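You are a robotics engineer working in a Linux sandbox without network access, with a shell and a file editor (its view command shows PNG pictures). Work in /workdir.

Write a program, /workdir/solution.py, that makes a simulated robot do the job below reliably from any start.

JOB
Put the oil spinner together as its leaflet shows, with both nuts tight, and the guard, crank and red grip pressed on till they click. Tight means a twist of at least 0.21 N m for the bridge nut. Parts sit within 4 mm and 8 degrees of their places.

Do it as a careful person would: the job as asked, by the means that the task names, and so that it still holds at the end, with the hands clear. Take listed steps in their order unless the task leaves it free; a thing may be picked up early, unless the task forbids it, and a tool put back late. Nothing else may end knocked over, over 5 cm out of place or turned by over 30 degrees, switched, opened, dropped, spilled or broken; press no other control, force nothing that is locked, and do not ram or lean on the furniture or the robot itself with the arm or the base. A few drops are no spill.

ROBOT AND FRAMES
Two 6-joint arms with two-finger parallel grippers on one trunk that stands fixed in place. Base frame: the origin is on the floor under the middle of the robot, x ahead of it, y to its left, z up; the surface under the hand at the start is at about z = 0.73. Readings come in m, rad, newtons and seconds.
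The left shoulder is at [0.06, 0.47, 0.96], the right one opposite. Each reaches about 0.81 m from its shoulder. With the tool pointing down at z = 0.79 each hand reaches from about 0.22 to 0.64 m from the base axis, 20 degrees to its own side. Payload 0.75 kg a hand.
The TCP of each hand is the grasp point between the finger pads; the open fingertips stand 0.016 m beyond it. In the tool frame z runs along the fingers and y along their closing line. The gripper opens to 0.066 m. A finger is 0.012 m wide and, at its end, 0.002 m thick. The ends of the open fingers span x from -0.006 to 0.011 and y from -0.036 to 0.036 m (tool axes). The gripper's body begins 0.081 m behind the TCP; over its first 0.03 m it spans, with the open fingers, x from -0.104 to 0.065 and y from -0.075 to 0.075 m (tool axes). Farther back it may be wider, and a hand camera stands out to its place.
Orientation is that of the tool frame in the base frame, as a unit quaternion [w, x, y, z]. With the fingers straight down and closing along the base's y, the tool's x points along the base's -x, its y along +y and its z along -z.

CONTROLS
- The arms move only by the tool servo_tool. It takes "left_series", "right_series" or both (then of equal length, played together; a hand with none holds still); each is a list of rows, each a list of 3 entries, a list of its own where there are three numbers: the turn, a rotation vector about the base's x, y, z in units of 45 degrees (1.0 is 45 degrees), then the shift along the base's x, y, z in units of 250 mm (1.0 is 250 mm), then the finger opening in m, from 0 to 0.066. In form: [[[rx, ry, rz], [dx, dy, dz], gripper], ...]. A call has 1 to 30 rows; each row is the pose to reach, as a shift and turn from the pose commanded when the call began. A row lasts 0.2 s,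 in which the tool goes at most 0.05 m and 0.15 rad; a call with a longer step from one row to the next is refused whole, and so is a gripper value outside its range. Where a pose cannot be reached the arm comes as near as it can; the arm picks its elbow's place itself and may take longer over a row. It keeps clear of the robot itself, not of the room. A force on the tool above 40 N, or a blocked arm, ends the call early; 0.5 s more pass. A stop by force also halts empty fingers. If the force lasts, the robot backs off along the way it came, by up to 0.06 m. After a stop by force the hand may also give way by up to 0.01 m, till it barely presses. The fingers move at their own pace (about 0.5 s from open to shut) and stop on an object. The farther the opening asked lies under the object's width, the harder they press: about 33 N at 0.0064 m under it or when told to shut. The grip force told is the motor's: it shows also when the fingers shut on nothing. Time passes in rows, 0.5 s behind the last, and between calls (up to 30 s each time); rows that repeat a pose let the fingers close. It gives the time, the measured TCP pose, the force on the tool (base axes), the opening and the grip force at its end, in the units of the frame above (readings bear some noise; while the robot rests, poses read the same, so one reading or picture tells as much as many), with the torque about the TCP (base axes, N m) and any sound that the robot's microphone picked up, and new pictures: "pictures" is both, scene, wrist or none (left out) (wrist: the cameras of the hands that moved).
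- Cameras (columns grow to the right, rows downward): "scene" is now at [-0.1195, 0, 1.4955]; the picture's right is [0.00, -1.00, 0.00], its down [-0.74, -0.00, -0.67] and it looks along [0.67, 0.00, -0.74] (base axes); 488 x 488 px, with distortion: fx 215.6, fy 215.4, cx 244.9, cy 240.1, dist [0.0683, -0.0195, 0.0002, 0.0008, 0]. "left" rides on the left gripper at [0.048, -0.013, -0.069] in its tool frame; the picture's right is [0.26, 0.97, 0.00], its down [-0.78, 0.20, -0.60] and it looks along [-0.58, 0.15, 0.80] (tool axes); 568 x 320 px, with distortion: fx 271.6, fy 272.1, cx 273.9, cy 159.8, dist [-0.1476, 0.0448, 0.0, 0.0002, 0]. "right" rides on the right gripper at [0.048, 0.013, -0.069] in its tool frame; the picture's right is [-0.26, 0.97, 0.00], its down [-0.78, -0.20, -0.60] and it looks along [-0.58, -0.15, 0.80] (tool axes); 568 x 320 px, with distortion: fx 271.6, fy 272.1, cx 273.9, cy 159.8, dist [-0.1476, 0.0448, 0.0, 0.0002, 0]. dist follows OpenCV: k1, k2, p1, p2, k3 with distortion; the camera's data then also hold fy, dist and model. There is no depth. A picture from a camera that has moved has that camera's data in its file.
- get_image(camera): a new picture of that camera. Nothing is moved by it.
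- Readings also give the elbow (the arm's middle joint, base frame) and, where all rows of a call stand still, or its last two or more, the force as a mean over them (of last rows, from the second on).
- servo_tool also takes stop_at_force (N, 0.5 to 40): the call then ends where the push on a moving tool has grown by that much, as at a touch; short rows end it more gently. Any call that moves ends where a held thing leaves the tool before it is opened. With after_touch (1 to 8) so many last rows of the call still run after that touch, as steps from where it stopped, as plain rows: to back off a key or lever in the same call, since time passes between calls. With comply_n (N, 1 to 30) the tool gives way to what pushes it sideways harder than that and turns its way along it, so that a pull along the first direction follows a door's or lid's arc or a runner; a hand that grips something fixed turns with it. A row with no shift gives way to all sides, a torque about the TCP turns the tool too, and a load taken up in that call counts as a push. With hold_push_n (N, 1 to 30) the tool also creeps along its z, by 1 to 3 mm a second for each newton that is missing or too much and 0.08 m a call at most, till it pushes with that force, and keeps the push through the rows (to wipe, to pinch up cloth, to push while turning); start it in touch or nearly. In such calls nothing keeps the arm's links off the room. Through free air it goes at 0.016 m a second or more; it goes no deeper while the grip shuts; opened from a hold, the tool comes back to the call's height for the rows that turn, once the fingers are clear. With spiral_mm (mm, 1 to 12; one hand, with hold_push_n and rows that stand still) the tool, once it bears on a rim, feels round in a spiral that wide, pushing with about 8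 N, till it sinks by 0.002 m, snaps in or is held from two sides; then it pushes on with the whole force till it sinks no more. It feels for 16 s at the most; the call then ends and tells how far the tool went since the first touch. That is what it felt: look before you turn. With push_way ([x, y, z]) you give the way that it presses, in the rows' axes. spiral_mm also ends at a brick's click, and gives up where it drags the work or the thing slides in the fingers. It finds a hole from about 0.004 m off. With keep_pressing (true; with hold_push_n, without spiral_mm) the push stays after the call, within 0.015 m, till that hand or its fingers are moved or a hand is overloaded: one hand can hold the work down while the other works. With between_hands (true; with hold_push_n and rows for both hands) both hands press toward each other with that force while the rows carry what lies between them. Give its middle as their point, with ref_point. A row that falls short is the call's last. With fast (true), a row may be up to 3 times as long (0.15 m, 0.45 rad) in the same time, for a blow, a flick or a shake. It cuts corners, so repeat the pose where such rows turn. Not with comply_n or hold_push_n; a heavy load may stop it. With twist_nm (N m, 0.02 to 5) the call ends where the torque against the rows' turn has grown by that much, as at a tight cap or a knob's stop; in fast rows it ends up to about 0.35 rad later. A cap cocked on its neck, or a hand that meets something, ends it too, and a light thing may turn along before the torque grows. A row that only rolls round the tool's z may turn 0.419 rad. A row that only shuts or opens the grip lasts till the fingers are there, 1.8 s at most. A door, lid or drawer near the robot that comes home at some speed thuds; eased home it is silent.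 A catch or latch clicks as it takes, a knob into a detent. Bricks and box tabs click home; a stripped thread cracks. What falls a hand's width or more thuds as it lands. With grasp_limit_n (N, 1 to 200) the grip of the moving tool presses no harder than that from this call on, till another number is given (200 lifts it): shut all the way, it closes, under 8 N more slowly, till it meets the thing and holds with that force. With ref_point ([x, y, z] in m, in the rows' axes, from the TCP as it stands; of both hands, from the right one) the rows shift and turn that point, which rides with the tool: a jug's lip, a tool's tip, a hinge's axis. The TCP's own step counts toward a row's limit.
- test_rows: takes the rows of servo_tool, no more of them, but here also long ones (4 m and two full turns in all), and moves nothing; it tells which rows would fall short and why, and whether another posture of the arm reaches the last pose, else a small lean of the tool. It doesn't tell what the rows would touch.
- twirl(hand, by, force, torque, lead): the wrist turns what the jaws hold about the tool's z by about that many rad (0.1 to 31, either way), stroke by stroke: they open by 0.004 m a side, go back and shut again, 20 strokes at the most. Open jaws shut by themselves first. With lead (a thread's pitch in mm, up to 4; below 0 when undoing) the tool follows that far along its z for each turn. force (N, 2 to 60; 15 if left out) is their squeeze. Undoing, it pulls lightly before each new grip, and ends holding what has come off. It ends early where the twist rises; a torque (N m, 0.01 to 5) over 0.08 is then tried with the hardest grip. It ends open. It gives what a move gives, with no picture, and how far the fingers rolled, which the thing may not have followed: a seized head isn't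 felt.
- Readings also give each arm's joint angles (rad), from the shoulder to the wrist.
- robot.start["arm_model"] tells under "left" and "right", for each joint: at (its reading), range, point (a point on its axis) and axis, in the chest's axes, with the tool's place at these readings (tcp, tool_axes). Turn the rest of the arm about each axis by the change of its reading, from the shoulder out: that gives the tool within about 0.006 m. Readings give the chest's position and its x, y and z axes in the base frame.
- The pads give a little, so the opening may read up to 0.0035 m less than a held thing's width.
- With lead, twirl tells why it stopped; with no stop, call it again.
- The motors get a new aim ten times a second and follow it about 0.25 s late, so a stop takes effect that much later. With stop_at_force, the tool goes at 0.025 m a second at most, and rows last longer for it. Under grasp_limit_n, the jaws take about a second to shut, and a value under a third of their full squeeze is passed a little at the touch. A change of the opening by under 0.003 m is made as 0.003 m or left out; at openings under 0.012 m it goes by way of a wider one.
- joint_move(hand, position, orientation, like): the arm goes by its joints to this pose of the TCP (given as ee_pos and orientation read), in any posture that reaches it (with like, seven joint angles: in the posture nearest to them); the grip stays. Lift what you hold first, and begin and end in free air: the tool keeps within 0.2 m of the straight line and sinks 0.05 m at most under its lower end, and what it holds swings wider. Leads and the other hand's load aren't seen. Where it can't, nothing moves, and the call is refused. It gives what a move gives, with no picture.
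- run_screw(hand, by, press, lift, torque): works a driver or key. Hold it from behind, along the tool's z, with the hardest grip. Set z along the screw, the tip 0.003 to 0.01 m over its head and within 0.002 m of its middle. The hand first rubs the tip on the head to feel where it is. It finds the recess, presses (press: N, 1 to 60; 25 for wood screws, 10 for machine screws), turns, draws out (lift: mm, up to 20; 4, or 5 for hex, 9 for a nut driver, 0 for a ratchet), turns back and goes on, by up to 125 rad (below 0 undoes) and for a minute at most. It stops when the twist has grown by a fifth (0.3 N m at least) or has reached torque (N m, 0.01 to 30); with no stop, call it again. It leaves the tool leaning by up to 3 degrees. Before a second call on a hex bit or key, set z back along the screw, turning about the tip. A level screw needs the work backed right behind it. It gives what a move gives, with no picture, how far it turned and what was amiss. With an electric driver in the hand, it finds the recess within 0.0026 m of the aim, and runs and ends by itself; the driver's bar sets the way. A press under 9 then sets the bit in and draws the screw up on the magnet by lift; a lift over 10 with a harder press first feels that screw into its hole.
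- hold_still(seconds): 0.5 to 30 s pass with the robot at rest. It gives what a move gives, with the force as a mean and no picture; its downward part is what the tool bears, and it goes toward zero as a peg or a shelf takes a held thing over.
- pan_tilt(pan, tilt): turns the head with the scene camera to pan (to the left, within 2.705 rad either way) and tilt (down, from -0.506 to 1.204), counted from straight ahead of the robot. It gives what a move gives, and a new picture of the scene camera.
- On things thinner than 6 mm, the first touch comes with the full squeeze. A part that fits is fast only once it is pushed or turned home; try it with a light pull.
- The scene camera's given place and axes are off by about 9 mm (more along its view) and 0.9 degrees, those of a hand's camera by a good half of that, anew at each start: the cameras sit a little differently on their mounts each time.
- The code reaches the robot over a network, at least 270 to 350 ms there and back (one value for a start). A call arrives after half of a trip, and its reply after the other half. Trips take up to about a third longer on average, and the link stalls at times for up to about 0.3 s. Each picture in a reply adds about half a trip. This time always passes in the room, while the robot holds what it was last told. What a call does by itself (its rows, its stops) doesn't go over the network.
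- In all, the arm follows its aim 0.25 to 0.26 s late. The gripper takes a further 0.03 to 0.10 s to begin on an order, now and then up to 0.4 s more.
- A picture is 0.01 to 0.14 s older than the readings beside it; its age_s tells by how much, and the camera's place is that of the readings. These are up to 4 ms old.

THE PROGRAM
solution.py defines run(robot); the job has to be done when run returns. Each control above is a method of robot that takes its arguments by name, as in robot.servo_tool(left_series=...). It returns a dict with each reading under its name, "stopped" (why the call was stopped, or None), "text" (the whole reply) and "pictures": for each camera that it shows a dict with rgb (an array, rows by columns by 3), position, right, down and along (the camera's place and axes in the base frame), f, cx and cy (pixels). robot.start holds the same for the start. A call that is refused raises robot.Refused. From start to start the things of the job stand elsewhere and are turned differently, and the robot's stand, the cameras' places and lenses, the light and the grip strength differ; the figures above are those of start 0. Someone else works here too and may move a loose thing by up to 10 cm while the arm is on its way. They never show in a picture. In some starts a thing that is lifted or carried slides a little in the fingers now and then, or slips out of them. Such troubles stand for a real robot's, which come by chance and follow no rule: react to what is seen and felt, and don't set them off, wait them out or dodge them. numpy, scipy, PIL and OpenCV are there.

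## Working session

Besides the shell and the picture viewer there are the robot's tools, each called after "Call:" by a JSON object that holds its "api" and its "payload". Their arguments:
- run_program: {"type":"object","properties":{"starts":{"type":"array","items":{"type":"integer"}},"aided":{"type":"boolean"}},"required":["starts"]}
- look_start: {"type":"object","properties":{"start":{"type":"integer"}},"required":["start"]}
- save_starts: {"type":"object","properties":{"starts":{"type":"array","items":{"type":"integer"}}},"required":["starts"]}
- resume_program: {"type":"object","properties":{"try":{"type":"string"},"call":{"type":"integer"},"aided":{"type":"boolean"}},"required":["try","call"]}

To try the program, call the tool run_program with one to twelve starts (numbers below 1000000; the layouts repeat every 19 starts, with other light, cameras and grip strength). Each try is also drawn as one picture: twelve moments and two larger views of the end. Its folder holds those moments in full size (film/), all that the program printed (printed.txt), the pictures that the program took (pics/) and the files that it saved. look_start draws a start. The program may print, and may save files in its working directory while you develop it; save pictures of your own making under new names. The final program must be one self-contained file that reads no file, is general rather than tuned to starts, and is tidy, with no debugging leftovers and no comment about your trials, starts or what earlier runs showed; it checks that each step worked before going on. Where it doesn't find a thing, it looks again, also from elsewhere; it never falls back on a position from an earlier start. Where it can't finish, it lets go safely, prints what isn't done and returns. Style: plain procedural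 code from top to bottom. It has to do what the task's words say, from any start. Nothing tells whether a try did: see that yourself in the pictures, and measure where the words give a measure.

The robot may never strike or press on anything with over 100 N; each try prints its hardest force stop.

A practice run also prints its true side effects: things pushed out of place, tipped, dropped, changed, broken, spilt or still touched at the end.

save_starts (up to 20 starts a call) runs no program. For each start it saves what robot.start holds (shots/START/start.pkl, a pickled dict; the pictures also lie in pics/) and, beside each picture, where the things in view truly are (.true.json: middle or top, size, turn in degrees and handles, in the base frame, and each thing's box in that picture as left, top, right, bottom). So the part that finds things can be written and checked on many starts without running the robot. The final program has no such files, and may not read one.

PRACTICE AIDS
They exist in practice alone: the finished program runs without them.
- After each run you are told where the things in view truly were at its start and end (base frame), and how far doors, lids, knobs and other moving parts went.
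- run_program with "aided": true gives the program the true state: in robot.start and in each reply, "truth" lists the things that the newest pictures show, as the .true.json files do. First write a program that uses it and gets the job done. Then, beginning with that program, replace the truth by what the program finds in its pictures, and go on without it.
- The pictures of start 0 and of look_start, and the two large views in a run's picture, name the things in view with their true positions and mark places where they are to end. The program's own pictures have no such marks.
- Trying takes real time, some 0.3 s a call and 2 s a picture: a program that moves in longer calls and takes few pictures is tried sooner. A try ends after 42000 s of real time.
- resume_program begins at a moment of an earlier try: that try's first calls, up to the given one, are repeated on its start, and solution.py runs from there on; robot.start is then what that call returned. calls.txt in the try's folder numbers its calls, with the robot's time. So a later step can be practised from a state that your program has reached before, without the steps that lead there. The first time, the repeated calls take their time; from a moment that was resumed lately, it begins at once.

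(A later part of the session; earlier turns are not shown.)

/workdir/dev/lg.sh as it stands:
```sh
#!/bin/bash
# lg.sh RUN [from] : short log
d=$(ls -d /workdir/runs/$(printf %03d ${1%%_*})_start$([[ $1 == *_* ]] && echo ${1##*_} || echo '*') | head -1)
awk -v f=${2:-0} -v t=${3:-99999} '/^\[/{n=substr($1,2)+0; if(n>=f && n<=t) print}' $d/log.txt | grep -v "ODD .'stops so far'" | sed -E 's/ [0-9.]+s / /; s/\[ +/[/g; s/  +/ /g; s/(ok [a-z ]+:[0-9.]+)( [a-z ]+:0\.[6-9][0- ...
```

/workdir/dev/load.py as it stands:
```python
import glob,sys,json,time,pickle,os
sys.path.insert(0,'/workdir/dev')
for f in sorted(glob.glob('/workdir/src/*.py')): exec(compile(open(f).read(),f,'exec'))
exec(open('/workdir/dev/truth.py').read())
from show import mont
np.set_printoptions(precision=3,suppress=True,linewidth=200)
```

```bash
cd /workdir && cat src/h_find.py src/d_vision.py
```

```text
# ---------------------------------------------------------------- finding things

def spot(name, views, middle, span, count=4):
    """Scores and poses on the table within a span of a place, best first, in which the pictures seem to show a thing."""
    cell, side = 4 * MM, 15
    offsets = (np.indices((side, side)).reshape(2, -1) - side // 2) * cell
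    yaws = np.arange(0, 360 / max(KIT[name]['turns'], 1), {'base': 15, 'bridge': 7.5, 'crank': 20}.get(name, 360)) * DEG
    xs, ys = np.arange(0.2, 0.86, side * cell), np.arange(-0.69, 0.72, side * cell)
    scores = np.zeros((min(len(views), 4), len(yaws), len(xs), side, len(ys), side), np.float32)
    colour = COLOURS.index(KIT[name]['model'][0]['colour'])
    eyes = [inverse(camera_pose(view)) for view in views]
    for i, j in np.ndindex(len(xs), len(ys)):
        if (np.abs((xs[i], ys[j]) - middle[:2]) > span).any():
            continue
        probes = [carry(eye, np.c_[offsets.T + (xs[i], ys[j]), np.full(side * side, BOARD + 10 * MM)]) for eye in eyes]
        probes = [points[in_sight(view, points)] for view, points in zip(views, probes)]
        for rank, k in enumerate(np.argsort([-np.sum(1 / np.linalg.norm(points, axis=1)) for points in probes])[:4]):
            u, v = project(views[k], probes[k]).astype(int).T
            moves = np.r_[eyes[k][:3, :2] @ offsets, np.zeros((3, side * side))]
            for n, yaw in enumerate(yaws if views[k]['colours'][colour, v, u].sum() > 200 or name == 'guard' else ()):
                pose = eyes[k] @ resting(name, (xs[i], ys[j]), about_z(yaw))
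                edges = visible_edges([(views[k], KIT[name]['model'], 1)], [pose], 5)[0]
                expected = SIZES[name] * views[k]['focal'][0] / np.linalg.norm(pose[:3, 3])
                scores[rank, n, i, :, j] = (suitability(views[k], edges, moves, 3).reshape(side, side)
                                            / max(edges['weight'].sum(), 0.8 * expected))
    scores = maximum_filter(scores.reshape(len(scores), len(yaws), len(xs) * side, -1), (1, 1, 2, 2))
    scores = np.sort(scores, 0)[-2:].mean(0)
    best = scores.max(0)
    grid = np.moveaxis(np.indices(best.shape), 0, -1) * cell + (xs[0], ys[0]) + offsets[:, 0]
    for other in set(things_on('table')) - {name}:
        taken = cKDTree(carry(pose_of(other), CLOUDS[other])[:, :2])
        best[taken.query(grid, distance_upper_bound=9 * MM)[0] < np.inf] = 0
    found = []
    while len(found) < count and best.max() > 0.15:
        i, j = np.unravel_index(best.argmax(), best.shape)
        found.append((best[i, j], resting(name, grid[i, j], about_z(yaws[scores[:, i, j].argmax()]))))
        best[np.linalg.norm(grid - grid[i, j], axis=-1) < 25 * MM] = 0
    return found


def ways_to_lie(name, guess):
    """Poses in which a thing may lie near a guess, the likeliest first, each with its scatter in mm and degrees."""
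    place, yaw = carry(guess, MIDDLES[name]), bearing_of(guess[:3, 0])
    for turn in range(0, 360, 15 if name == 'pan' else 360):
        yield resting(name, place, about_z(yaw)) @ about_z(turn * DEG), (6, 6, 0.4), (0.3, 0.3, 8)
    if name in SMALL + ('crank',):
        yield resting(name, place, about_z(yaw), TABLE), (6, 6, 0.4), (0.3, 0.3, 8)
    if name == 'crank':
        yield resting(name, place, about_z(yaw)), (6, 6, 3), 10
    for tilt, count in ((180, 1), (35, 6), (80, 8), (140, 6)) if name in SMALL else ():
        for heading in np.arange(count) * 2 * np.pi / count:
            yield resting(name, place, about_z(heading) @ about_y(tilt * DEG), TABLE + 3 * MM), (6, 6, 4), 18


def recognise(name, views, guess):
    """Fits a thing in each way that it may lie near the guess, keeps the best and returns its score."""
    best = (-1, guess)
    for pose, shift, turn in ways_to_lie(name, guess):
        believe(name, 'table', pose, shift, turn)
        trial = weigh(views, [name])
        score = trial['edges'] * min(1, 0.4 + trial['colour'])
        if score > best[0] + 0.01 * (name in SMALL):
            best = (score, varied(name, trial['change']))
        if best[0] > 0.8 and name != 'pan':
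            break
    lay_down(name, best[1])
    return best[0]


def lay_down(name, pose, shift=2):
    """Notes a thing as lying on the table, and as lying flat if it nearly does."""
    if name == 'bush' and pose[2, 2] < 0:  # it is the same either way up
        pose = nudged(pose, turn=pose[:3, 0] * np.pi, pivot=carry(pose, MIDDLES[name]))
    axis = UP * np.sign(pose[2, 2])
    if abs(pose[2, 2]) > np.cos(8 * DEG):
        pose = nudged(pose, turn=turn_onto(pose[:3, 2], axis), pivot=carry(pose, MIDDLES[name]))
        foot = carry(pose, CLOUDS[name])[:, 2].min() if axis[2] < 0 else pose[2, 3]
        floor = BOARD if foot > (BOARD + TABLE) / 2 else TABLE
        believe(name, 'table', raised(pose, floor - foot), (shift, shift, 0.3), (0.3, 0.3, shift))
    else:
        believe(name, 'table', pose, shift, 4)


def look_at(hand, target, distance, slope, heading=None):
    travel(hand, plan_viewpoint(hand, np.array(target), distance, slope * DEG, heading), WIDE)
    return hand_view(hand)


def nearer_hand(place):
    return 'left' if place[1] > 0 else 'right'


def fit_mount(hand, views):
    """Finds how the camera sits on the hand from the fingers that it sees."""
    def mount(x):
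        return nudged(ARMS[hand]['mount'], x[:3] * 4 * MM, x[3:] * 0.3 * DEG)
    items = [({**view, 'open': view['open'] | True}, fingers(view['arms'][hand]['opening'], 1), 1) for view in views]
    ARMS[hand]['mount'] = mount(fit(items, lambda x: [inverse(mount(x))] * len(views), 6)[0])
    for view in views:
        mask_fingers(view)


def calibrate(hand):
    """Learns an arm's errors from pictures of the base from several sides; returns these pictures."""
    target = carry(pose_of('base'), (-0.025, 0, 0.05))
    heading, side = bearing_of(target - SHOULDER[hand]), np.sign(SHOULDER[hand][1])
    views = [look_at(hand, target, distance, slope, heading + side * aside * DEG) for distance, slope, aside in
             ((0.4, 50, 10), (0.34, 45, 40), (0.34, 70, 30), (0.34, 60, -35), (0.36, 40, -20), (0.45, 30, 5))]
    fit_mount(hand, views[:4])
    seen = [observe([view], ['base'], 0.5) for view in views]
    seen = [done or observe([view], ['base'], 0.5) for done, view in zip(seen, views)]
    expect(sum(seen) >= 4, f'the {hand} camera does not make out the base')
    return views


def survey(hand, slope, ahead=0):
    """Pictures from above of one hand's half of the table, beside the base or farther ahead."""
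    make_room(hand)
    place, side = pose_of('base')[:3, 3], np.sign(SHOULDER[hand][1])
    return [look_at(hand, place + (x + ahead, side * y, 0), 0.33, slope)
            for x, y in ((-0.15, 0.15), (0.03, 0.24), (0.06, 0.43), (-0.12, 0.42))]


def place_near_base(solid, views, guesses):
    """The pose of the board or the leaflet, fitted from the best of some guesses (mm from the spindle)."""
    eyes, fits = np.array([inverse(camera_pose(view)) for view in views]), []
    for guess in guesses:
        def pose(x):
            return pose_of('base') @ frame(np.r_[guess + x[:2] * (8, 14), 0] * MM, UP * x[2] * 3 * DEG)
        x, _, marks = fit([(view, [solid], 1) for view in views], lambda x: eyes @ pose(x), 3)
        fits.append((marks[:, 1].sum() / (marks[:, 0].sum() + 6), pose(x)))
    return max(fits, key=lambda each: each[0])[1]


def keep_out(leaflet_poses):
    ROOM['keep out'] = [OTHER_KITS + pose_of('base')[:3, 3]] + [carry(pose, LEAFLET_CLOUD) for pose in leaflet_poses]


def find(name, views, middle, span):
    """Looks closely at the places where the pictures seem to show a part, till it is made out at one of them."""
    THINGS.pop(name, None)
    tried = []
    for _, guess in spot(name, views, middle, span):
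        place = carry(guess, MIDDLES[name])
        hand = nearer_hand(place)
        make_room(hand)
        heading, distance = bearing_of(place - SHOULDER[hand]), 0.11 + 1.3 * SIZES[name]
        close = [look_at(hand, place, distance, slope, heading + aside * DEG) for slope, aside in ((65, -25), (45, 25))]
        tried.append((recognise(name, close, guess), THINGS.pop(name)['pose'], close))
        if tried[-1][0] > (0.7 if tried[:-1] else 0.6):
            break
    score, pose, close = max(tried, key=lambda each: each[0], default=(0, None, None))
    if score > 0.55:
        lay_down(name, pose)
        for view in close:
            observe([view], [name])
    return score > 0.55


def search(name, near=None, views=()):
    """Finds a part: in the pictures given or near a place, and failing that in new pictures of the whole table."""
    middle, span = pose_of('base')[:3, 3] - (0.04, 0, 0), (0.27, 0.58)
    if near is not None:
        hand, place = nearer_hand(near), np.r_[near[:2], BOARD]
        THINGS.pop(name, None)
        make_room(hand)
        heading = bearing_of(place - SHOULDER[hand])
        if find(name, [look_at(hand, place, 0.33, 65, heading + aside * DEG) for aside in (-30, 30)], place, 0.15):
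            return
    elif views and find(name, views, middle, span):
        return
    for slope, ahead in ((75, 0), (50, 0.22), (50, 0)):
        if find(name, [view for hand in HANDS for view in survey(hand, slope, ahead)], middle + (ahead, 0, 0), span):
            return
    raise RuntimeError(f'the {name} is not to be seen')


def make_room(hand):
    """Parks the other hand unless it is well on its own side."""
    other = OTHER[hand]
    if tool_pose(other)[1, 3] * np.sign(SHOULDER[other][1]) < 0.3:
        park(other)


def wake_up(robot):
    """Parks the hands, finds the base, learns the arms' errors and finds the parts."""
    ROOM.update({'robot': robot, 'keep out': [], 'board': np.eye(4), 'headroom': 0.14, 'part': None, 'fast': set()})
    for hand in HANDS:
        side = np.sign(SHOULDER[hand][1])
        ahead = unit(np.array([-0.578, side * 0.153, 0.8015]))
        right = unit(np.cross(ahead, UP))
        mount = frame((0.0478, -side * 0.0127, -0.0695), np.stack([right, np.cross(ahead, right), ahead], 1))
        ARMS[hand] = {'errors': np.zeros(22), 'mount': mount, 'grip': WIDE, 'width': np.inf, 'seen at': np.zeros(6),
                      'claims': [], 'troubles': [], 'at work': None}
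        COVARIANCE[SLOTS[hand], SLOTS[hand]] = ARM_SCATTER ** 2
    take_readings(robot.start)
    for hand in HANDS:
        park(hand)
    guesses = spot('base', [scene_view()], np.array([0.5, 0]), (0.25, 0.35))
    expect(guesses, 'the base is not to be seen')
    believe('base', 'table', raised(guesses[0][1], BOARD - guesses[0][1][2, 3]), (20, 20, 0.1), (0.05, 0.05, 6))
    views = []
    for hand in HANDS:
        make_room(hand)
        views += calibrate(hand)
        keep_out([pose_of('base') @ frame((125 * MM, y * MM, 0)) for y in (-70, 70)])
        views += survey(hand, 65)
    ROOM['board'] = place_near_base(WORK_BOARD, views, [(-75, 0)])
    keep_out([place_near_base(LEAFLET, views, [(133, y) for y in range(-90, 91, 30)])])
    for name in ('lid', 'basket', 'bridge', 'guard', 'pan'):
        search(name, views=views)
    ROOM['headroom'] = 0
    for name in ('cup', 'bearing', 'bush', 'crank', 'grip') + NUTS:
        search(name, views=views)

# ---------------------------------------------------------------- fitting models to pictures

def project(view, points):
    """Pixels of points given in the camera's frame."""
    k1, k2, p1, p2, k3 = view['dist']
    depth = np.maximum(points[..., 2], 1e-4)
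    x, y = np.clip(points[..., 0] / depth, -1.8, 1.8), np.clip(points[..., 1] / depth, -1.8, 1.8)
    r2 = x * x + y * y
    gain = 1 + r2 * (k1 + r2 * (k2 + r2 * k3))
    return np.stack([x * gain + 2 * p1 * x * y + p2 * (r2 + 2 * x * x),
                     y * gain + p1 * (r2 + 2 * y * y) + 2 * p2 * x * y], -1) * view['focal'] + view['centre']


def in_sight(view, points):
    """Which points (in the camera's frame) fall into the picture and beside the hand's own fingers."""
    pixel = project(view, points)
    height, width = view['open'].shape
    inside = (points[..., 2] > 0.02) & (pixel > 4).all(-1) & (pixel < (width - 5, height - 5)).all(-1)
    inside[inside] = view['open'][pixel[inside][:, 1].astype(int), pixel[inside][:, 0].astype(int)]
    return inside


def ramp(value, low, high):
    return np.clip((value - low) / (high - low), 0, 1)


def colour_maps(image):
    """How well each pixel suits each of COLOURS, in percent."""
    hue, sat, val = cv2.split(cv2.cvtColor(cv2.GaussianBlur(image, (0, 0), 0.8) + 2, cv2.COLOR_RGB2HSV))
    hue = np.where(hue > 300, hue - 360, hue)
    maps = {'grey': ramp(sat, 0.6, 0.4),
            'green': ramp(hue, 100, 125) * ramp(hue, 195, 175) * ramp(sat, 0.2, 0.35),
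            'orange': ramp(hue, 8, 15) * ramp(hue, 38, 32) * ramp(sat, 0.5, 0.65),
            'yellow': ramp(hue, 28, 35) * ramp(hue, 70, 58) * ramp(sat, 0.55, 0.72),
            'red': ramp(hue, -20, -10) * ramp(hue, 16, 10) * ramp(sat, 0.5, 0.65),
            'black': ramp(val, 90, 50) * ramp(sat, 0.7, 0.5),
            'white': ramp(sat, 0.35, 0.22) * ramp(val, 50, 100)}
    return np.stack([100 * maps[name] for name in COLOURS]).astype(np.uint8)


def new_view(picture):
    image = picture['rgb']
    return {'image': image, 'colours': colour_maps(np.float32(image)), 'maps': {}, 'open': np.ones(image.shape[:2], bool),
            'focal': np.array([picture['f'], picture.get('fy', picture['f'])]),
            'centre': np.array([picture['cx'], picture['cy']]), 'dist': picture.get('dist', np.zeros(5))}


def search_maps(view, spread):
    """Edge strength in eight directions, then the colour maps, in percent and smeared over about 'spread' pixels."""
    maps = view['maps']
    if 'edges' not in maps:
        soft = cv2.GaussianBlur(np.log(np.float32(view['image']) + 20), (0, 0), 0.7)
        gx, gy = cv2.Sobel(soft, -1, 1, 0) / 8, cv2.Sobel(soft, -1, 0, 1) / 8
        xx, xy, yy = (gx * gx).sum(2), (gx * gy).sum(2), (gy * gy).sum(2)
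        slope = [np.sqrt(np.abs(xx * np.cos(a) ** 2 + xy * np.sin(2 * a) + yy * np.sin(a) ** 2)).astype(np.float32)
                 for a in np.arange(8) * np.pi / 8]
        across = [np.maximum(slope[i] - 1.5 * slope[i - 4] - 0.005, 0) for i in range(8)]
        maps['edges'] = [np.uint8(100 * g / (g + 0.04) + 0.5) for g in across]
    if spread not in maps:
        disc = cv2.getStructuringElement(cv2.MORPH_ELLIPSE, (2 * int(spread * 0.7) + 1,) * 2)
        layers = [cv2.GaussianBlur(np.float32(layer), (0, 0), spread * 0.6)
                  for layer in [cv2.dilate(edges, disc) for edges in maps['edges']] + list(view['colours'])]
        layers[:8] = [edges - 0.7 * cv2.blur(edges, (int(6 * spread) + 9,) * 2) for edges in layers[:8]]
        maps[spread] = np.rint(layers).astype(np.int8)
    return maps[spread]


def visible_edges(items, poses, gap_px):
    """For each item (view, model, weight) the edge points that its picture should show."""
    outlines = []
    for (view, model, weight), pose in zip(items, poses):
        eye = inverse(pose)[:3, 3]
        rows = outline(model if weight else [], eye, gap_px * max(np.linalg.norm(eye), 0.07) / view['focal'][0])
        outlines.append(rows[in_sight(view, carry(pose, rows[:, :3]))])
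    owner = np.concatenate([np.full(len(rows), k) for k, rows in enumerate(outlines)])
    lifted = np.concatenate([carry(pose, rows[:, :3] + rows[:, 6:9] * 0.3 * MM) for rows, pose in zip(outlines, poses)])
    seen = np.ones(len(owner), bool)
    for (view, model, _), pose in zip(items, poses):
        test, back = seen & np.array([item[0] is view for item in items])[owner], inverse(pose)
        seen[test] = ~hidden_by(model, carry(back, lifted[test]), back[:3, 3])
    found = []
    for k, ((view, _, weight), pose) in enumerate(zip(items, poses)):
        rows = outlines[k][seen[owner == k]]
        points = carry(pose, rows[:, :3])
        pixel = project(view, points)
        tangent = project(view, points + rows[:, 3:6] @ pose[:3, :3].T * 1e-4) - pixel
        outward = project(view, points + rows[:, 9:12] @ pose[:3, :3].T * 1e-4) - pixel
        normal = unit(tangent)[:, ::-1] * (1, -1)
        normal *= np.where(np.sum(normal * outward, 1) < 0, -1, 1)[:, None]
        length = np.linalg.norm(tangent, axis=1) * points[:, 2] / (1e-4 * view['focal'][0])
        moves = [axis + 0 * points for axis in np.eye(3)] + [np.cross(axis, points - pose[:3, 3]) for axis in np.eye(3)]
        found.append({'pixel': pixel, 'normal': normal, 'colour': rows[:, 13].astype(int), 'solid': rows[:, 14],
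                      'weight': weight * rows[:, 12] * np.minimum(length, 1),
                      'slope': (project(view, points + np.array(moves) * 1e-5) - pixel).transpose(1, 2, 0) / 1e-5})
    return found


def suitability(view, edges, moves, spread):
    """How well an outline suits the picture's edges and colours after each of some small moves (6 x n)."""
    maps = search_maps(view, spread)
    height, width = maps.shape[1:]
    u, v = [edges['pixel'][:, k, None].astype(np.float32) + 0.5
            + edges['slope'][:, k].astype(np.float32) @ moves.astype(np.float32) for k in (0, 1)]
    direction = np.round(np.arctan2(*edges['normal'].T[::-1]) / (np.pi / 8)).astype(int) % 8
    total = 0
    for layer, side, gain in ((direction, 0, 1.0), (8 + edges['colour'], -1, 0.5), (8 + edges['colour'], 1, -0.3)):
        step = (edges['normal'] * side * (1.5 + 0.5 * spread)).astype(np.float32)
        index = (np.clip(u + step[:, :1], 0, width - 1).astype(np.int32)
                 + width * (np.clip(v + step[:, 1:], 0, height - 1).astype(np.int32) + height * layer[:, None]))
        total = total + gain * edges['weight'].astype(np.float32) @ maps.take(index).astype(np.float32)
    return total / 100


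def coarse_fit(items, poses_of, twists, spreads):
    """Random search, ever narrower, for the x at which edges and colours suit the pictures best."""
    random = np.random.default_rng(0)
    x = np.zeros(twists.shape[2])
    scatter = np.eye(len(x)) * 1.2
    for spread in spreads:
        found, origin = visible_edges(items, poses_of(x), 6), x
        amount = sum(edges['weight'].sum() for edges in found) + 1e-9
        for _ in range(2):
            tries = x + random.standard_normal((700, len(x))) @ scatter.T
            tries[0] = x
            score = sum(suitability(item[0], edges, twist @ (tries - origin).T, spread) / amount
                        for item, edges, twist in zip(items, found, twists) if len(edges['pixel']))
            best = tries[np.argsort(0.002 * (tries ** 2).sum(1) - score)[:30]]
            x = best[:6].mean(0)
            scatter = np.linalg.cholesky(0.8 * (best - x).T @ (best - x) / 30 + 0.2 * scatter @ scatter.T)
    return x


def nearest_edges(view, edges, reach):
    """Along each edge point's normal: the offset to the likeliest edge in the picture, and its clearness."""
    half = int(2.5 * reach) + 3
    steps = np.arange(-half, half + 0.1, 0.5)
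    line = edges['pixel'][:, None] + edges['normal'][:, None] * steps[:, None]
    tangent, image = (edges['normal'][:, ::-1] * (1, -1))[:, None], np.float32(view['image'])
    strip = sum(cv2.remap(image, (line + tangent * k).astype(np.float32), None, cv2.INTER_CUBIC,
                          borderMode=cv2.BORDER_REPLICATE) for k in (-1.2, 0, 1.2)) / 3
    change = strip[:, 3:] - strip[:, :-3]
    slope = np.sqrt((change ** 2).sum(2) + 3 * ((change - change.mean(2, keepdims=True)) ** 2).sum(2))
    left, mid, right = slope[:, :-2], slope[:, 1:-1], slope[:, 2:]
    offset = steps[2:-3] + 0.25 + np.clip(0.25 * (right - left) / np.maximum(2 * mid - left - right, 1e-6), -0.3, 0.3)
    floor = 5 + 0.08 * strip[:, 2:-3].mean(2)
    clear = mid ** 2 / (mid ** 2 + floor ** 2) * ((mid >= left) & (mid > right))
    pick = np.argmax(clear * mid ** 0.5 * np.exp(-0.5 * (offset / reach) ** 2), 1)[:, None]
    return np.take_along_axis(offset, pick, 1)[:, 0], np.take_along_axis(clear, pick, 1)[:, 0]


def fit(items, poses_of, size):
    """Finds the x (in units of its expected scatter) for which the items' outlines lie on the pictures' edges.

    poses_of(x) gives each item's pose in its camera's frame. Returns x, its covariance and, for each item,
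    how much outline is in view, how much of that lies on an edge and how much has its colour.
    """
    before = np.array(poses_of(np.zeros(size)))
    change = (np.array([poses_of(step) for step in np.eye(size) * 1e-3]) - before) / 1e-3
    spin = change[..., :3, :3] @ before[:, :3, :3].transpose(0, 2, 1)
    twists = np.concatenate([change[..., :3, 3], spin[..., [2, 0, 1], [1, 2, 0]]], 2).transpose(1, 2, 0)
    fitted = [item[2] > 0 for item in items]
    effects = twists[fitted] * [[1], [1], [1], [0.05], [0.05], [0.05]]
    strengths, ways = np.linalg.svd(np.concatenate(effects), full_matrices=False)[1:]
    ways = ways[:max(1, np.sum(strengths > 1 * MM))].T
    widest = np.max(np.linalg.norm(effects, 2, (1, 2)) / np.linalg.norm(before[fitted, :3, 3], axis=1))
    spreads = (16, 10, 6, 3, 1.5)[int(widest < 3.5 * DEG) + int(widest < 0.8 * DEG):]
    x = ways @ coarse_fit(items, lambda few: poses_of(ways @ few), twists @ ways, spreads)
    for reach in (2.5, 2.0, 1.5, 1.2, 1.2, 1.2):
        normal_matrix, pull, marks = np.eye(size), -x, np.zeros((len(items), 3))
        for (view, _, _), edges, twist, mark in zip(items, visible_edges(items, poses_of(x), 3), twists, marks):
            if len(edges['pixel']) < 2:
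                continue
            offset, clear = nearest_edges(view, edges, reach)
            weight = edges['weight'] * clear / (1 + (offset / (0.7 * reach)) ** 2) ** 2
            rows = np.c_[np.einsum('ij,ijk->ik', edges['normal'], edges['slope']), offset,
                         edges['normal'], np.ones(len(offset))]
            for solid in np.unique(edges['solid']):
                # Each solid may look a little shifted or swollen; the last three columns take that up.
                sums = rows.T @ (rows * (weight * (edges['solid'] == solid))[:, None])
                sums /= 1 + sums[9, 9] / 80
                sums = sums[:7, :7] - sums[:7, 7:] @ np.linalg.solve(sums[7:, 7:] + np.diag([16, 16, 4]), sums[7:, :7])
                normal_matrix = normal_matrix + twist.T @ sums[:6, :6] @ twist
                pull = pull + twist.T @ sums[:6, 6]
            u, v = np.round(edges['pixel'] - 2 * edges['normal']).astype(int).T
            mark[:] = edges['weight'] @ np.c_[rows[:, 9], clear * np.exp(-0.3 * offset ** 2),
                                              view['colours'][edges['colour'], v, u] / 100]
        x = x + np.linalg.solve(normal_matrix, pull)
    return x, np.linalg.inv(normal_matrix), marks
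```

```bash
cd /workdir && cat dev/mk.sh dev/hooks.py dev/j_full.py dev/l.sh dev/tr.sh; ls; ls tries 2>/dev/null | tail -14; cat dev/ed.py
```

```text
#!/bin/bash
# mk.sh JOB [RUN MARK]: builds the dev solution; with RUN MARK embeds that state as BLOB for resume_program
cd /workdir && cat src/*.py dev/truth.py dev/hooks.py dev/$1.py > solution.py
if [ -n "$2" ]; then python - $2 $3 <<'P' >> solution.py
import sys,glob,pickle,base64,zlib
a,_,b=sys.argv[1].partition('_'); d=glob.glob(f'/workdir/runs/{int(a):03d}_start{b or "*"}')[0]
sys.path.insert(0,'/workdir/dev'); from rd import read_run
m=read_run(sys.argv[1])['marks'][int(sys.argv[2])]
for x in m['args']:
    if isinstance(x,dict) and 'joints' in x: x['joints']=None; x['cost']=None
print('BLOB =',repr(base64.b64encode(zlib.compress(pickle.dumps(m)))))
print(d,'call',m['n'],m['f'],file=sys.stderr)
P
fi
python -m py_compile solution.py && rm -rf __pycache__


# ================================================================ dev hooks
import pickle, time, os, traceback, copy
np.set_printoptions(precision=1, suppress=True, linewidth=220)
_stream = open('dev.pkl', 'wb')
class Stream(list):
    def __init__(s, kind): s.kind = kind
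    def append(s, record):
        pickle.dump((s.kind, record), _stream); _stream.flush()
        if s: s[-1] = None
        list.append(s, record)
DEV = {**{k: Stream(k) for k in ('calls', 'views', 'obs', 'marks')}, 'truth': {}, 'n': 0, 't0': time.time(), 'tag': '', 'log': open('log.txt', 'w')}

def note(*a):
    print(f"[{DEV['n']}]", *a, file=DEV['log'], flush=True)

class Spy:
    def __init__(s, robot): s.r = robot; s.start = robot.start; s.Refused = robot.Refused
    def __getattr__(s, k):
        def call(**kw):
            r = getattr(s.r, k)(**kw); DEV['n'] += 1
            if r.get('truth'):
                DEV['things'] = r['truth']['things'] if isinstance(r['truth'], dict) else r['truth']
                for t in DEV['things']:
                    if t['name'] in TRUE_NAMES and t['name'] != 'bridge nut':
                        n = TRUE_NAMES[t['name']]; old = DEV['truth'].get(n); DEV['truth'][n] = t
                        if old and THINGS.get(n, {}).get('on') not in HANDS and np.linalg.norm(np.subtract(old['centre'], t['centre'])) > 0.0035: note('MOVED', n, old['centre'], t['centre'], 'tilt', t['tilt'])
            odd = {a: b for a, b in r.items() if not a.startswith(('left_', 'right_')) and 'allow a turn' not in a and a not in ('text', 't', 'pictures', 'truth', 'taken', 'chest position', 'chest axes', 'head pan, tilt', 'stops so far') and b}
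            if odd: note('ODD', str(odd)[:170]); trace('ODD', str(odd)[:100])
            DEV['calls'].append(dict(n=DEV['n'], k=k, tag=[f.name for f in traceback.extract_stack()[-7:-1]], r={a: b for a, b in r.items() if a not in ('pictures', 'text')}, aim={h: ARMS[h].get('aim') for h in ARMS}))
            return r
        return call

def pack(view):
    if 'id' not in view:
        view['id'] = len(DEV['views'])
        DEV['views'].append({**{k: view[k] for k in ('focal', 'centre', 'dist', 'hand', 'arms', 'pose', 'id') if k in view}, 'n': DEV['n'], 'things': DEV.get('things'),
                             'png': cv2.imencode('.png', view['image'].astype(np.uint8))[1]})
    return view['id']

def snapshot():
    return dict(copy.deepcopy(dict(arms=ARMS, things=THINGS, cov=COVARIANCE)), room={k: copy.copy(v) for k, v in ROOM.items() if k not in ('robot', 'survey')})

def versus(name):
    if name not in THINGS: return ''
    m = middle_of(name); t = DEV['truth'].get(name)
    if name in NUTS: t = min([t for t in DEV.get('things', []) if t['name'] == 'bridge nut'], key=lambda t: np.linalg.norm(t['centre'] - m), default=None)
    p = pose_of(name); s = f"{name}@{THINGS[name]['on']} {m * 1000} tilt {np.arccos(np.clip(p[2, 2], -1, 1)) / DEG:.1f}"
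    if KIT[name]['turns']: s += f" yaw {bearing_of(p[:3, 0]) / DEG:.1f}"
    if t: s += f" | err {(m - t['centre']) * 1000} T{t['tilt']} Y{wrapped((t['yaw'] + 90) * DEG) / DEG:.0f}"
    return s

def hook(f):
    g = globals()[f.__name__[2:]]
    globals()[f.__name__[2:]] = lambda *a, **k: f(g, *a, **k)

@hook
def h_hand_view(g, hand):
    v = g(hand); pack(v); return v
@hook
def h_scene_view(g):
    v = g(); pack(v); return v
@hook
def h_weigh(g, *a, **k):
    r = g(*a, **k); DEV.setdefault('trial', r); return r
@hook
def h_adopt(g, trial):
    DEV['jumped'] = trial is not DEV['trial']; DEV['trial'] = trial; g(trial)
@hook
def h_observe(g, views, names, *a, **k):
    DEV.pop('trial', None); DEV['jumped'] = False; before = snapshot(); t = time.time(); ok = g(views, names, *a, **k); tr = DEV['trial']
    DEV['obs'].append(dict(f='observe', views=[pack(v) for v in views], names=list(names), a=a, k=k, before=before, after=snapshot(), change=tr['change'], ok=ok))
    note(f"obs{len(DEV['obs']) - 1}", ''.join(v['hand'][0] for v in views), 'ok' if ok else 'FAIL', f"{names[0]}:{tr['edges']:.2f}" + ' JUMP' * DEV['jumped'], f"x2={tr['surprise']:.0f} {time.time() - t:.1f}s", versus(names[0]))
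    return ok
@hook
def h_recognise(g, name, views, guess):
    before = snapshot(); t = time.time(); s = g(name, views, guess)
    DEV['obs'].append(dict(f='recognise', views=[pack(v) for v in views], names=[name], guess=guess, before=before, after=snapshot(), ok=True))
    note(f"obs{len(DEV['obs']) - 1} recognise {s:.2f} {time.time() - t:.1f}s", versus(name)); return s
@hook
def h_spot(g, name, views, *a):
    before = snapshot(); t = time.time(); r = g(name, views, *a)
    DEV['obs'].append(dict(f='spot', a=a, views=[pack(v) for v in views], names=[name], before=before, after=before, ok=True))
    note(f"obs{len(DEV['obs']) - 1} spot {name} {time.time() - t:.1f}s", *[f'{s:.2f}{carry(p, MIDDLES[name])[:2] * 1000}' for s, p in r]); return r

_print = print
def print(*a, **k):
    if 'file' not in k:
        import sys
        note('PRINT', *a)
        if sys.exc_info()[0] not in (None, RuntimeError): note('BUG', traceback.format_exc())
    _print(*a, **k)
class Enough(Exception): pass
def dev_run(robot, job):
    try:
        job(Spy(robot))
    except Exception:
        print(traceback.format_exc()[-300:]); note(traceback.format_exc())
    finally:
        import resource
        note(f"real {time.time() - DEV['t0']:.0f}s from {time.strftime('%X', time.gmtime(DEV['t0']))} cpu {time.process_time():.0f}s mem {resource.getrusage(0).ru_maxrss // 1000}")

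def short(v): return '[' + ' '.join(f'{x:.1f}' for x in v) + ']'
def trace(*a): print(f"[{DEV['n']}]", *a, file=DEV.setdefault('trace', open('trace.txt', 'a')), flush=True)
@hook
def h_steer(g, hand, pose, *a, **k):
    before = tool_pose(hand); g(hand, pose, *a, **k); arm = ARMS[hand]
    n = holding(hand); pt = THINGS[n]['pose'][:3, 3] if n else PAD
    m, t = miss(hand, pose, pt)
    trace(hand[0], traceback.extract_stack()[-3].name, 'want', short((carry(pose, pt) - carry(before, pt)) * 1000), 'miss', short(m * 1000), f'{t / DEG:.1f}d z={(carry(tool_pose(hand), pt)[2] - BOARD) * 1000:.1f}', 'F', short(arm['force']), f'push {a[0]} ' + tru(n or ROOM['part'] or 'grip') if a and a[0] else '')
def traced(fname):
    g = globals()[fname]
    def f(hand, *a, **k):
        before = tool_pose(hand); r = g(hand, *a, **k); arm = ARMS[hand]
        trace(hand[0], fname.upper(), 'moved', short(miss(hand, before, PAD)[0] * 1000), f"open {arm['opening'] * 1000:.1f}", 'F', short(arm['force']), 'T', np.round(arm['torque'] * 100), 'lag', np.round((arm['aim'] - arm['joints'] - sag(hand, arm['joints'])) * 1000).astype(int))
        return r
    globals()[fname] = f
for fname in ('ease', 'set_grip'): traced(fname)
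@hook
def h_plan_move(g, name, *a):
    t = time.time(); r = g(name, *a)
    if r:
        txt = ''
        for st in r[:2]:
            tool = st['tool']
            txt += f" | strain {strain(st['postures']).max():.1f} az {bearing_of(tool[:3, 2] - tool[:3, 0]) / DEG:.0f} slant {np.arccos(min(1, -tool[2, 2])) / DEG:.0f} at {short(st['pose'][:3, 3] * 1000)}"
        note('PLAN', name, r[0]['hand'], 'seat' if r[1]['seat'] else 'spot', txt, f'{time.time() - t:.1f}s')
    return r
def logged(fname):
    g = globals()[fname]
    def f(*a, **k):
        DEV.setdefault('marks', []).append(dict(n=DEV['n'], f=fname, args=copy.deepcopy([{x: y for x, y in v.items() if x != 'cloud'} if isinstance(v, dict) else v for v in (a[:1] if fname == 'inspect' else a)]), state=snapshot()))
        who = a[0]['name'] if a and isinstance(a[0], dict) else a[0] if a else ''
        note(f"mark{len(DEV['marks']) - 1} >>", fname, who); trace('>>', fname, who)
        r = g(*a, **k)
        if np.ndim(r) == 0 and r is not None and r is not True and r is not np.True_: note('<<', fname, r if not isinstance(r, float) else f'{r * 1000:.1f}')
        return r
    globals()[fname] = f
for fname in ('install', 'take', 'put_down', 'bring_over', 'slide_on', 'let_go', 'put_on', 'press_home', 'screw_down', 'press_guard', 'press_top', 'inspect', 'recover'):
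    if fname in globals(): logged(fname)

@hook
def h_swing_to(g, stand, swing, last, push=0, **k):
    hand = stand['hand']; r = g(stand, swing, last, push, **k); arm = ARMS[hand]; t = [x for x in DEV.get('things', []) if x['name'] == 'bridge nut']
    t = min(t, key=lambda x: np.linalg.norm(x['centre'] - tool_pose(hand)[:3, 3])) if t else {}
    trace(f"{'TWIST' if push else 'IDLE'} {r:.2f} k{last}/{len(swing)} h{height_of(stand['name']):.1f} miss {short(miss(hand, pose_of(stand['name']), PAD * 0)[0] * 1000 + tool_pose(hand)[:3, :3] @ PAD * 1000)} open {arm['opening'] * 1000:.1f} T {np.round(arm['torque'] * 100)} roll {arm['torque'] @ tool_pose(hand)[:3, 2] * 100:.0f} nut {t.get('centre')} {t.get('yaw')} " + tru('base'))
    return r
def resume_state(robot, blob):
    import base64, zlib
    m = pickle.loads(zlib.decompress(base64.b64decode(blob))); s = m['state']
    ARMS.update(s['arms']); THINGS.update(s['things']); COVARIANCE[:] = s['cov']; ROOM.update(s['room']); ROOM['robot'] = robot
    ROOM.setdefault('fast', set()); [(a.setdefault('at work', None), a.setdefault('width', np.inf)) for a in ARMS.values()]
    for a in ARMS.values(): a['aim'] = a['aim'] - a.pop('bias', 0)
    old = {h: ARMS[h]['joints'] for h in HANDS}; take_readings(robot.start); DEV['n'] = m['n']
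    for name in PARTS: GRASPS[name] = list_grasps(name)
    note('resumed; joints differ by', [np.round((ARMS[h]['joints'] - old[h]) * 1000) for h in HANDS])
    return m['args']

def tru(*names):
    return ' '.join(f"{n}{[int(round(v * 1000)) for v in DEV['truth'][n]['centre']]}T{DEV['truth'][n]['tilt']}" for n in names if n in DEV['truth'])
def end_mark():
    DEV.setdefault('marks', []).append(dict(n=DEV['n'], f='end', args=[], state=snapshot())); note(f"mark{len(DEV['marks']) - 1} end")

_run = run
def run(robot):
    dev_run(robot, _run)
#!/bin/bash
# l.sh RUN from to : shortest log
/workdir/dev/lg.sh "$@" | grep -v "mark.*\(put_on\|bring\|take\)" | sed -E 's/ x2=[0-9]+//; s/( (cup|pan|bush|basket|guard|lid|bridge|base|right nut|left nut|bearing|crank):[0-9.]+)( (cup|pan|bush|basket|guard|lid|bridge|base|right nut|left nut|bearing|crank):[0-9.]+)+/\1/; s/strain/s/g' | cut -c1-150
#!/bin/bash
d=$(ls -d /workdir/runs/$(printf %03d ${1%%_*})_start$([[ $1 == *_* ]] && echo ${1##*_} || echo '*') | head -1)
awk -v f=${2:-0} -v t=${3:-99999} '/^\[/{n=substr($1,2)+0; if(n>=f && n<=t) print}' $d/trace.txt | grep -v "ODD .'stops so far'" | sed -E 's/\[ +/[/g; s/  +/ /g' | cut -c1-150
dev
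pics
runs
shots
solution.py
src
start0
tmp
def edit(p, *pairs):
    p='/workdir/'+p; s=open(p).read()
    for a,b in pairs:
        assert s.count(a)==1, (p,a,s.count(a))
        s=s.replace(a,b)
    open(p,'w').write(s)

import re
def swap(p,name,new):
    s=open('/workdir/'+p).read(); m=re.search(rf'^def {name}\(.*?(?=^\n\ndef |^\n\n# |\Z)',s,re.S|re.M); assert m,name
    open('/workdir/'+p,'w').write(s[:m.start()]+new.lstrip('\n')+s[m.end()+2*(not new):])
```

```bash
cd /workdir && cat dev/dry.py; df -h /workdir | tail -1; free -m; nproc
```

```text
# kinematic dry run of run() on layouts: catches planning failures
exec(open('/workdir/dev/load.py').read())
import resource, traceback
np.set_printoptions(precision=0,suppress=True,linewidth=200)
S={}
def layout_poses(s):
    tr=layout_truth(s); out={}; by=tr['base']['centre'][1]
    for n,t in tr.items():
        if n=='grip' or t['tilt']>100: out[n]=true_pose(n,t)
        elif t['tilt']>5:
            R=about_x(-np.sign(t['centre'][1]-by)*t['tilt']*DEG); out[n]=frame(np.array(t['centre'])-carry(R,MIDDLES[n]))@R
        else:
            out[n]=resting(n,t['centre'],frame(turn=true_pose(n,t)[:3,:3]),BOARD if t['foot_top_z'][0]>.734 else TABLE)
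    out['base'][2,3]=BOARD
    return out
class Fake:
    class Refused(Exception): pass
    def __init__(s):
        s.cmd={h:frame((0.34,SHOULDER[h][1]*.4,1.06),(0,np.pi,0)) for h in HANDS}; s.open={h:WIDE for h in HANDS}; s.t=0; s.n=0; s.start=s.read()
    def read(s):
        r={'stopped':None,'text':''}; s.n+=1; s.t+=0.35
        for h in HANDS:
            q=backward(h,s.cmd[h]); q=q-sag(h,q-sag(h,q)); p=forward(h,q); x,y,z,w=Rotation.from_matrix(p[:3,:3]).as_quat()
            r.update({h+'_joint angles':np.insert(q,2,0),h+'_orientation':[w,x,y,z],h+'_ee_pos':p[:3,3],h+'_opening':s.open[h],h+'_ft_force':[0,0,0],h+'_wrist_torque':[0,0,0]})
        return r
    def servo_tool(s,**k):
        for h in HANDS:
            if h+'_series' in k:
                c=s.cmd[h]; last=c
                for turn,shift,g in k[h+'_series']:
                    p=nudged(c,np.array(shift)*.25,np.array(turn)*45*DEG)
                    if np.linalg.norm(p[:3,3]-last[:3,3])>.05 or np.linalg.norm(rotvec(p@inverse(last)))>.15: say('  REFUSED',np.linalg.norm(p[:3,3]-last[:3,3]),np.linalg.norm(rotvec(p@inverse(last))))
                    last=p; s.t+=.2
                s.cmd[h]=p; s.t+=.5
                s.open[h]=max(g,ARMS[h]['at work'].get('width',0)) if ARMS[h]['at work'] else g
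        return s.read()
    def joint_move(s,hand,position,orientation,like):
        s.cmd[hand]=PARKED[hand]; s.t+=1; return s.read()
FRICTION[:]=0
def say(*a): _print(*a,flush=True)
_print=print
def print(*a): say('  PRINT',*a,[f.name for f in traceback.extract_tb(sys.exc_info()[2])][1:] if sys.exc_info()[2] else '')
def hand_view(hand): ROOM['robot'].t+=.6; return {'hand':hand}
def scene_view(): return {}
def fit_mount(*a): pass
def observe(views,names,*a):
    n=names[0]
    if n in ROOM['fast'] and THINGS[n]['on']=='base': THINGS[n]['pose'][2,3]=KIT[n]['seat'][2]*MM
    return True
def spot(name,*a): return [(0.9,S['true'][name])]
def recognise(name,views,guess): lay_down(name,guess); return .9
_st=swing_to
def swing_to(st,sw,last,push=0,**k):
    _st(st,sw,last,push,**k); return .4*(push>0 and height_of(st['name'])<163.65)
def observe_turn(*a): pass
def place_near_base(solid,views,guesses):
    if solid is WORK_BOARD: return pose_of('base')@frame((-.075,0,0))
    t=[t for t in json.load(open(f"/workdir/shots/{S['s']}/pics/000_scene.true.json"))['things'] if t['name']=='spinner leaflet']
    if not t: return pose_of('base')@frame((.125,0,0))
    t=t[0]
    return frame((t['centre'][0]-.0925,t['centre'][1],BOARD),UP*(t['yaw']+90)*DEG)
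def press_home(name,hands,point):
    if point is not PAD: ROOM['fast'].add(name)
def weigh(views,names): return {'edges':1}
def desc(st):
    T=st['tool']; q=st['postures'][0]
    gp=hand_gaps(st['hand'],q,fingers(st['opening'])+HAND_BODY,obstacles(None,st['name']))
    return f"[az{bearing_of(T[:3,2])/DEG:.0f} t{np.arccos(min(1,-T[2,2]))/DEG:.0f} b{st['postures'][:,2].min()-BEND:.2f} g{gp[0]/MM:.0f}/{gp[1]/MM:.0f}]"
_pm=plan_move
def plan_move(name,*a):
    t=time.time(); a,b=_pm(name,*a); h=carry(inverse(a['pose'])@a['tool'],PAD)/MM
    tilt=max(np.arccos(min(1,-x['tool'][2,2]))/DEG for x in (a,b))
    if V or not b['seat'] or tilt>52 and b['seat']: say(f"  {name} {time.time()-t:.0f}s {a['hand'][0].upper()} h{np.hypot(*h[:2]):.0f},{h[2]:.0f}",desc(a),desc(b),'seat' if b['seat'] else f"via{b['pose'][2,2]:.0f} {b['pose'][:2,3]/MM}")
    return a,b
_ps=plan_swing
def plan_swing(st):
    r=_ps(st); S['k']=0; S['sw'].append((len(r)-1)*7.5); return r
_pv=plan_viewpoint
def plan_viewpoint(hand,target,distance,slope,heading=None):
    q=_pv(hand,target,distance,slope,heading); who=[f.name for f in traceback.extract_stack()[-4:-1] if f.name not in('look_at','<listcomp>')][-1]
    if q is None: say('  NOVIEW',who,hand,target/MM)
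    else:
        eye=(pose_at(hand,q)@ARMS[hand]['mount'])[:3,3]; d=np.linalg.norm(eye-target)
        if d>1.8*distance and who not in('survey',) or heading==0: say(f'  far view {who} {holding(OTHER[hand]) or ""} {hand} {d:.2f}/{distance:.2f} slope {np.arcsin((eye-target)[2]/d)/DEG:.0f}/{slope/DEG:.0f} az {bearing_of(target-eye)/DEG:.0f}')
    return q
_rp=rim_pose
def rim_pose(hand):
    t=_rp(hand); S['sw'].append(f"x{carry(t,FINGER_EDGE)[0]/MM:.0f}l{np.arccos(-t[2,2])/DEG:.0f}"); return t
def inspect(name,views):
    if name=='bearing': THINGS[name]['pose'][2,3]=KIT[name]['seat'][2]*MM
    return True
_pt=plan_touch
def plan_touch(name,hand,*a):
    c,t=_pt(name,hand,*a)
    if name!='guard': S['sw'].append(f"{name[0]}{hand[0]}{c:.1f}"+(f"l{np.arccos(-t[2,2])/DEG:.0f}" if t is not None else ''))
    return c,t
V='-v' in sys.argv
if __name__=='__main__':
  for s in [int(a) for a in sys.argv[1:] if a!='-v']:
    THINGS.clear(); S['s']=s; S['true']=layout_poses(s); S['sw']=[]; say('layout',s,S['true']['base'][:2,3]/MM); t=time.time(); r=Fake()
    for n in KIT:
        if n not in S['true']: say('  missing',n); S['true'][n]=resting(n,S['true']['base'][:2,3]+(-.1,-.33),np.eye(4))
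    run(r)
    say(f"  swings {S['sw']} sim {r.t:.0f}s calls {r.n} cpu {time.time()-t:.0f}s mem {resource.getrusage(0).ru_maxrss//1000}")
/dev/vda        252G  2.0G   80G   3% /
               total        used        free      shared  buff/cache   available
Mem:            3984         224        3858          13          50        3760
Swap:              0           0           0
2
```

```bash
cd /workdir; ls runs | tail -16; for s in 76 77 80 81 83 84 86 88; do echo "== $s"; dev/l.sh 31_$s | grep -n "PRINT\|press_top\|PLAN bearing" | cut -c1-140; done
```

```text
030_start63
030_start64
030_start69
030_start75
031_start76
031_start77
031_start78
031_start79
031_start80
031_start81
031_start82
031_start83
031_start84
031_start86
031_start88
031_start89
== 76
234:[853] PLAN bearing left seat | s 0.2 az -60 slant 20 at [501.0 417.6 738.1] | s 0.1 az -90 slant 20 at [431.9 15.8 888.9] 0.2s
245:[895] mark70 >> press_top bearing
250:[930] PRINT bearing: the bearing is not home; looking again
255:[934] mark74 >> press_top bearing
260:[965] PRINT bearing: the bearing is not home; looking again
265:[969] mark78 >> press_top bearing
307:[1118] PRINT the spinner is put together
== 77
242:[903] PLAN bearing left seat | s 0.3 az -70 slant 20 at [417.1 478.8 737.9] | s 0.1 az -89 slant 20 at [483.1 73.2 889.0] 0.2s
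253:[950] mark73 >> press_top bearing
259:[990] PRINT bearing: the bearing is not home; looking again
264:[994] mark77 >> press_top bearing
307:[1145] PRINT the spinner is put together
== 80
63:[93] PRINT grip: no hand has room to take the grip; looking again
70:[107] PRINT grip: no hand has room to take the grip; looking again
79:[123] PRINT grip: the grip is not where it was; looking again
86:[137] PRINT grip: no hand has room to take the grip; looking again
95:[153] PRINT grip: the grip is not where it was; looking again
140:[301] PRINT pan: the left arm stopped short: stopped in row 5 (left hand): the held thing left the tool; the commanded pose is now the m
295:[1013] PLAN bearing left seat | s 0.0 az -30 slant 40 at [381.8 316.9 737.9] | s 0.5 az 91 slant 40 at [480.5 -29.1 889.0] 0.2s
306:[1057] mark82 >> press_top bearing
311:[1095] PRINT bearing: the bearing is not home; looking again
316:[1099] mark86 >> press_top bearing
321:[1131] PRINT bearing: the bearing is not home; looking again
326:[1135] mark90 >> press_top bearing
331:[1165] PRINT bearing: the bearing is not home; looking again
336:[1169] mark94 >> press_top bearing
341:[1201] PRINT bearing: the bearing is not home; looking again
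346:[1205] mark98 >> press_top bearing
351:[1236] PRINT bearing: the bearing is not home; looking again
356:[1240] mark102 >> press_top bearing
400:[1395] PRINT the spinner is put together
== 81
233:[848] PLAN bearing left seat | s 0.0 az -30 slant 30 at [294.4 321.3 737.9] | s 0.4 az 89 slant 30 at [431.7 -31.3 888.9] 0.2s
244:[889] mark70 >> press_top bearing
288:[1043] PRINT the spinner is put together
== 83
136:[367] PRINT basket: the basket is not where it was; looking again
292:[1192] PLAN bearing left seat | s 0.0 az 0 slant 40 at [366.6 492.1 737.9] | s 0.6 az 91 slant 40 at [580.0 122.8 888.9] 0.6s
303:[1241] mark81 >> press_top bearing
343:[1377] PRINT grip: the grip is not where it was; looking again
366:[1456] PRINT the spinner is put together
== 84
126:[330] PRINT pan: the pan sticks; looking again
312:[1331] PLAN bearing left seat | s 0.1 az -42 slant 45 at [549.1 373.5 737.9] | s 1.3 az -38 slant 45 at [587.2 15.6 888.8] 0.4s
323:[1381] mark85 >> press_top bearing
328:[1416] PRINT bearing: the bearing is not home; looking again
333:[1420] mark89 >> press_top bearing
338:[1453] PRINT bearing: the bearing is not home; looking again
343:[1457] mark93 >> press_top bearing
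348:[1492] PRINT bearing: the bearing is not home; looking again
353:[1496] mark97 >> press_top bearing
358:[1529] PRINT bearing: the bearing is not home; looking again
363:[1533] mark101 >> press_top bearing
377:[1588] PRINT crank: the right arm stopped short: stopped in row 6 (right hand): the held thing left the tool; the commanded pose is now 
409:[1678] PRINT grip: row 3 steps farther than a row can; nothing moved; looking again
437:[1770] PRINT the spinner is put together
== 86
266:[1096] PLAN bearing left seat | s 0.0 az -9 slant 45 at [374.0 370.2 738.0] | s 0.9 az 123 slant 45 at [580.9 13.6 888.7] 0.4s
277:[1142] mark76 >> press_top bearing
282:[1182] PRINT bearing: the bearing is not home; looking again
287:[1186] mark80 >> press_top bearing
292:[1217] PRINT bearing: the bearing is not home; looking again
297:[1221] mark84 >> press_top bearing
302:[1255] PRINT bearing: the bearing is not home; looking again
307:[1259] mark88 >> press_top bearing
312:[1290] PRINT bearing: the bearing is not home; looking again
317:[1294] mark92 >> press_top bearing
322:[1327] PRINT bearing: the bearing is not home; looking again
327:[1331] mark96 >> press_top bearing
368:[1480] PRINT the spinner is put together
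== 88
255:[1067] PLAN bearing left seat | s 0.3 az -91 slant 14 at [430.7 452.3 737.6] | s 1.8 az -79 slant 50 at [585.8 18.0 888.9] 0.6s
266:[1118] mark73 >> press_top bearing
271:[1150] PRINT bearing: the bearing is not home; looking again
276:[1154] mark77 >> press_top bearing
281:[1185] PRINT bearing: the bearing is not home; looking again
286:[1189] mark81 >> press_top bearing
291:[1221] PRINT bearing: the bearing is not home; looking again
296:[1225] mark85 >> press_top bearing
339:[1368] PRINT the spinner is put together
```

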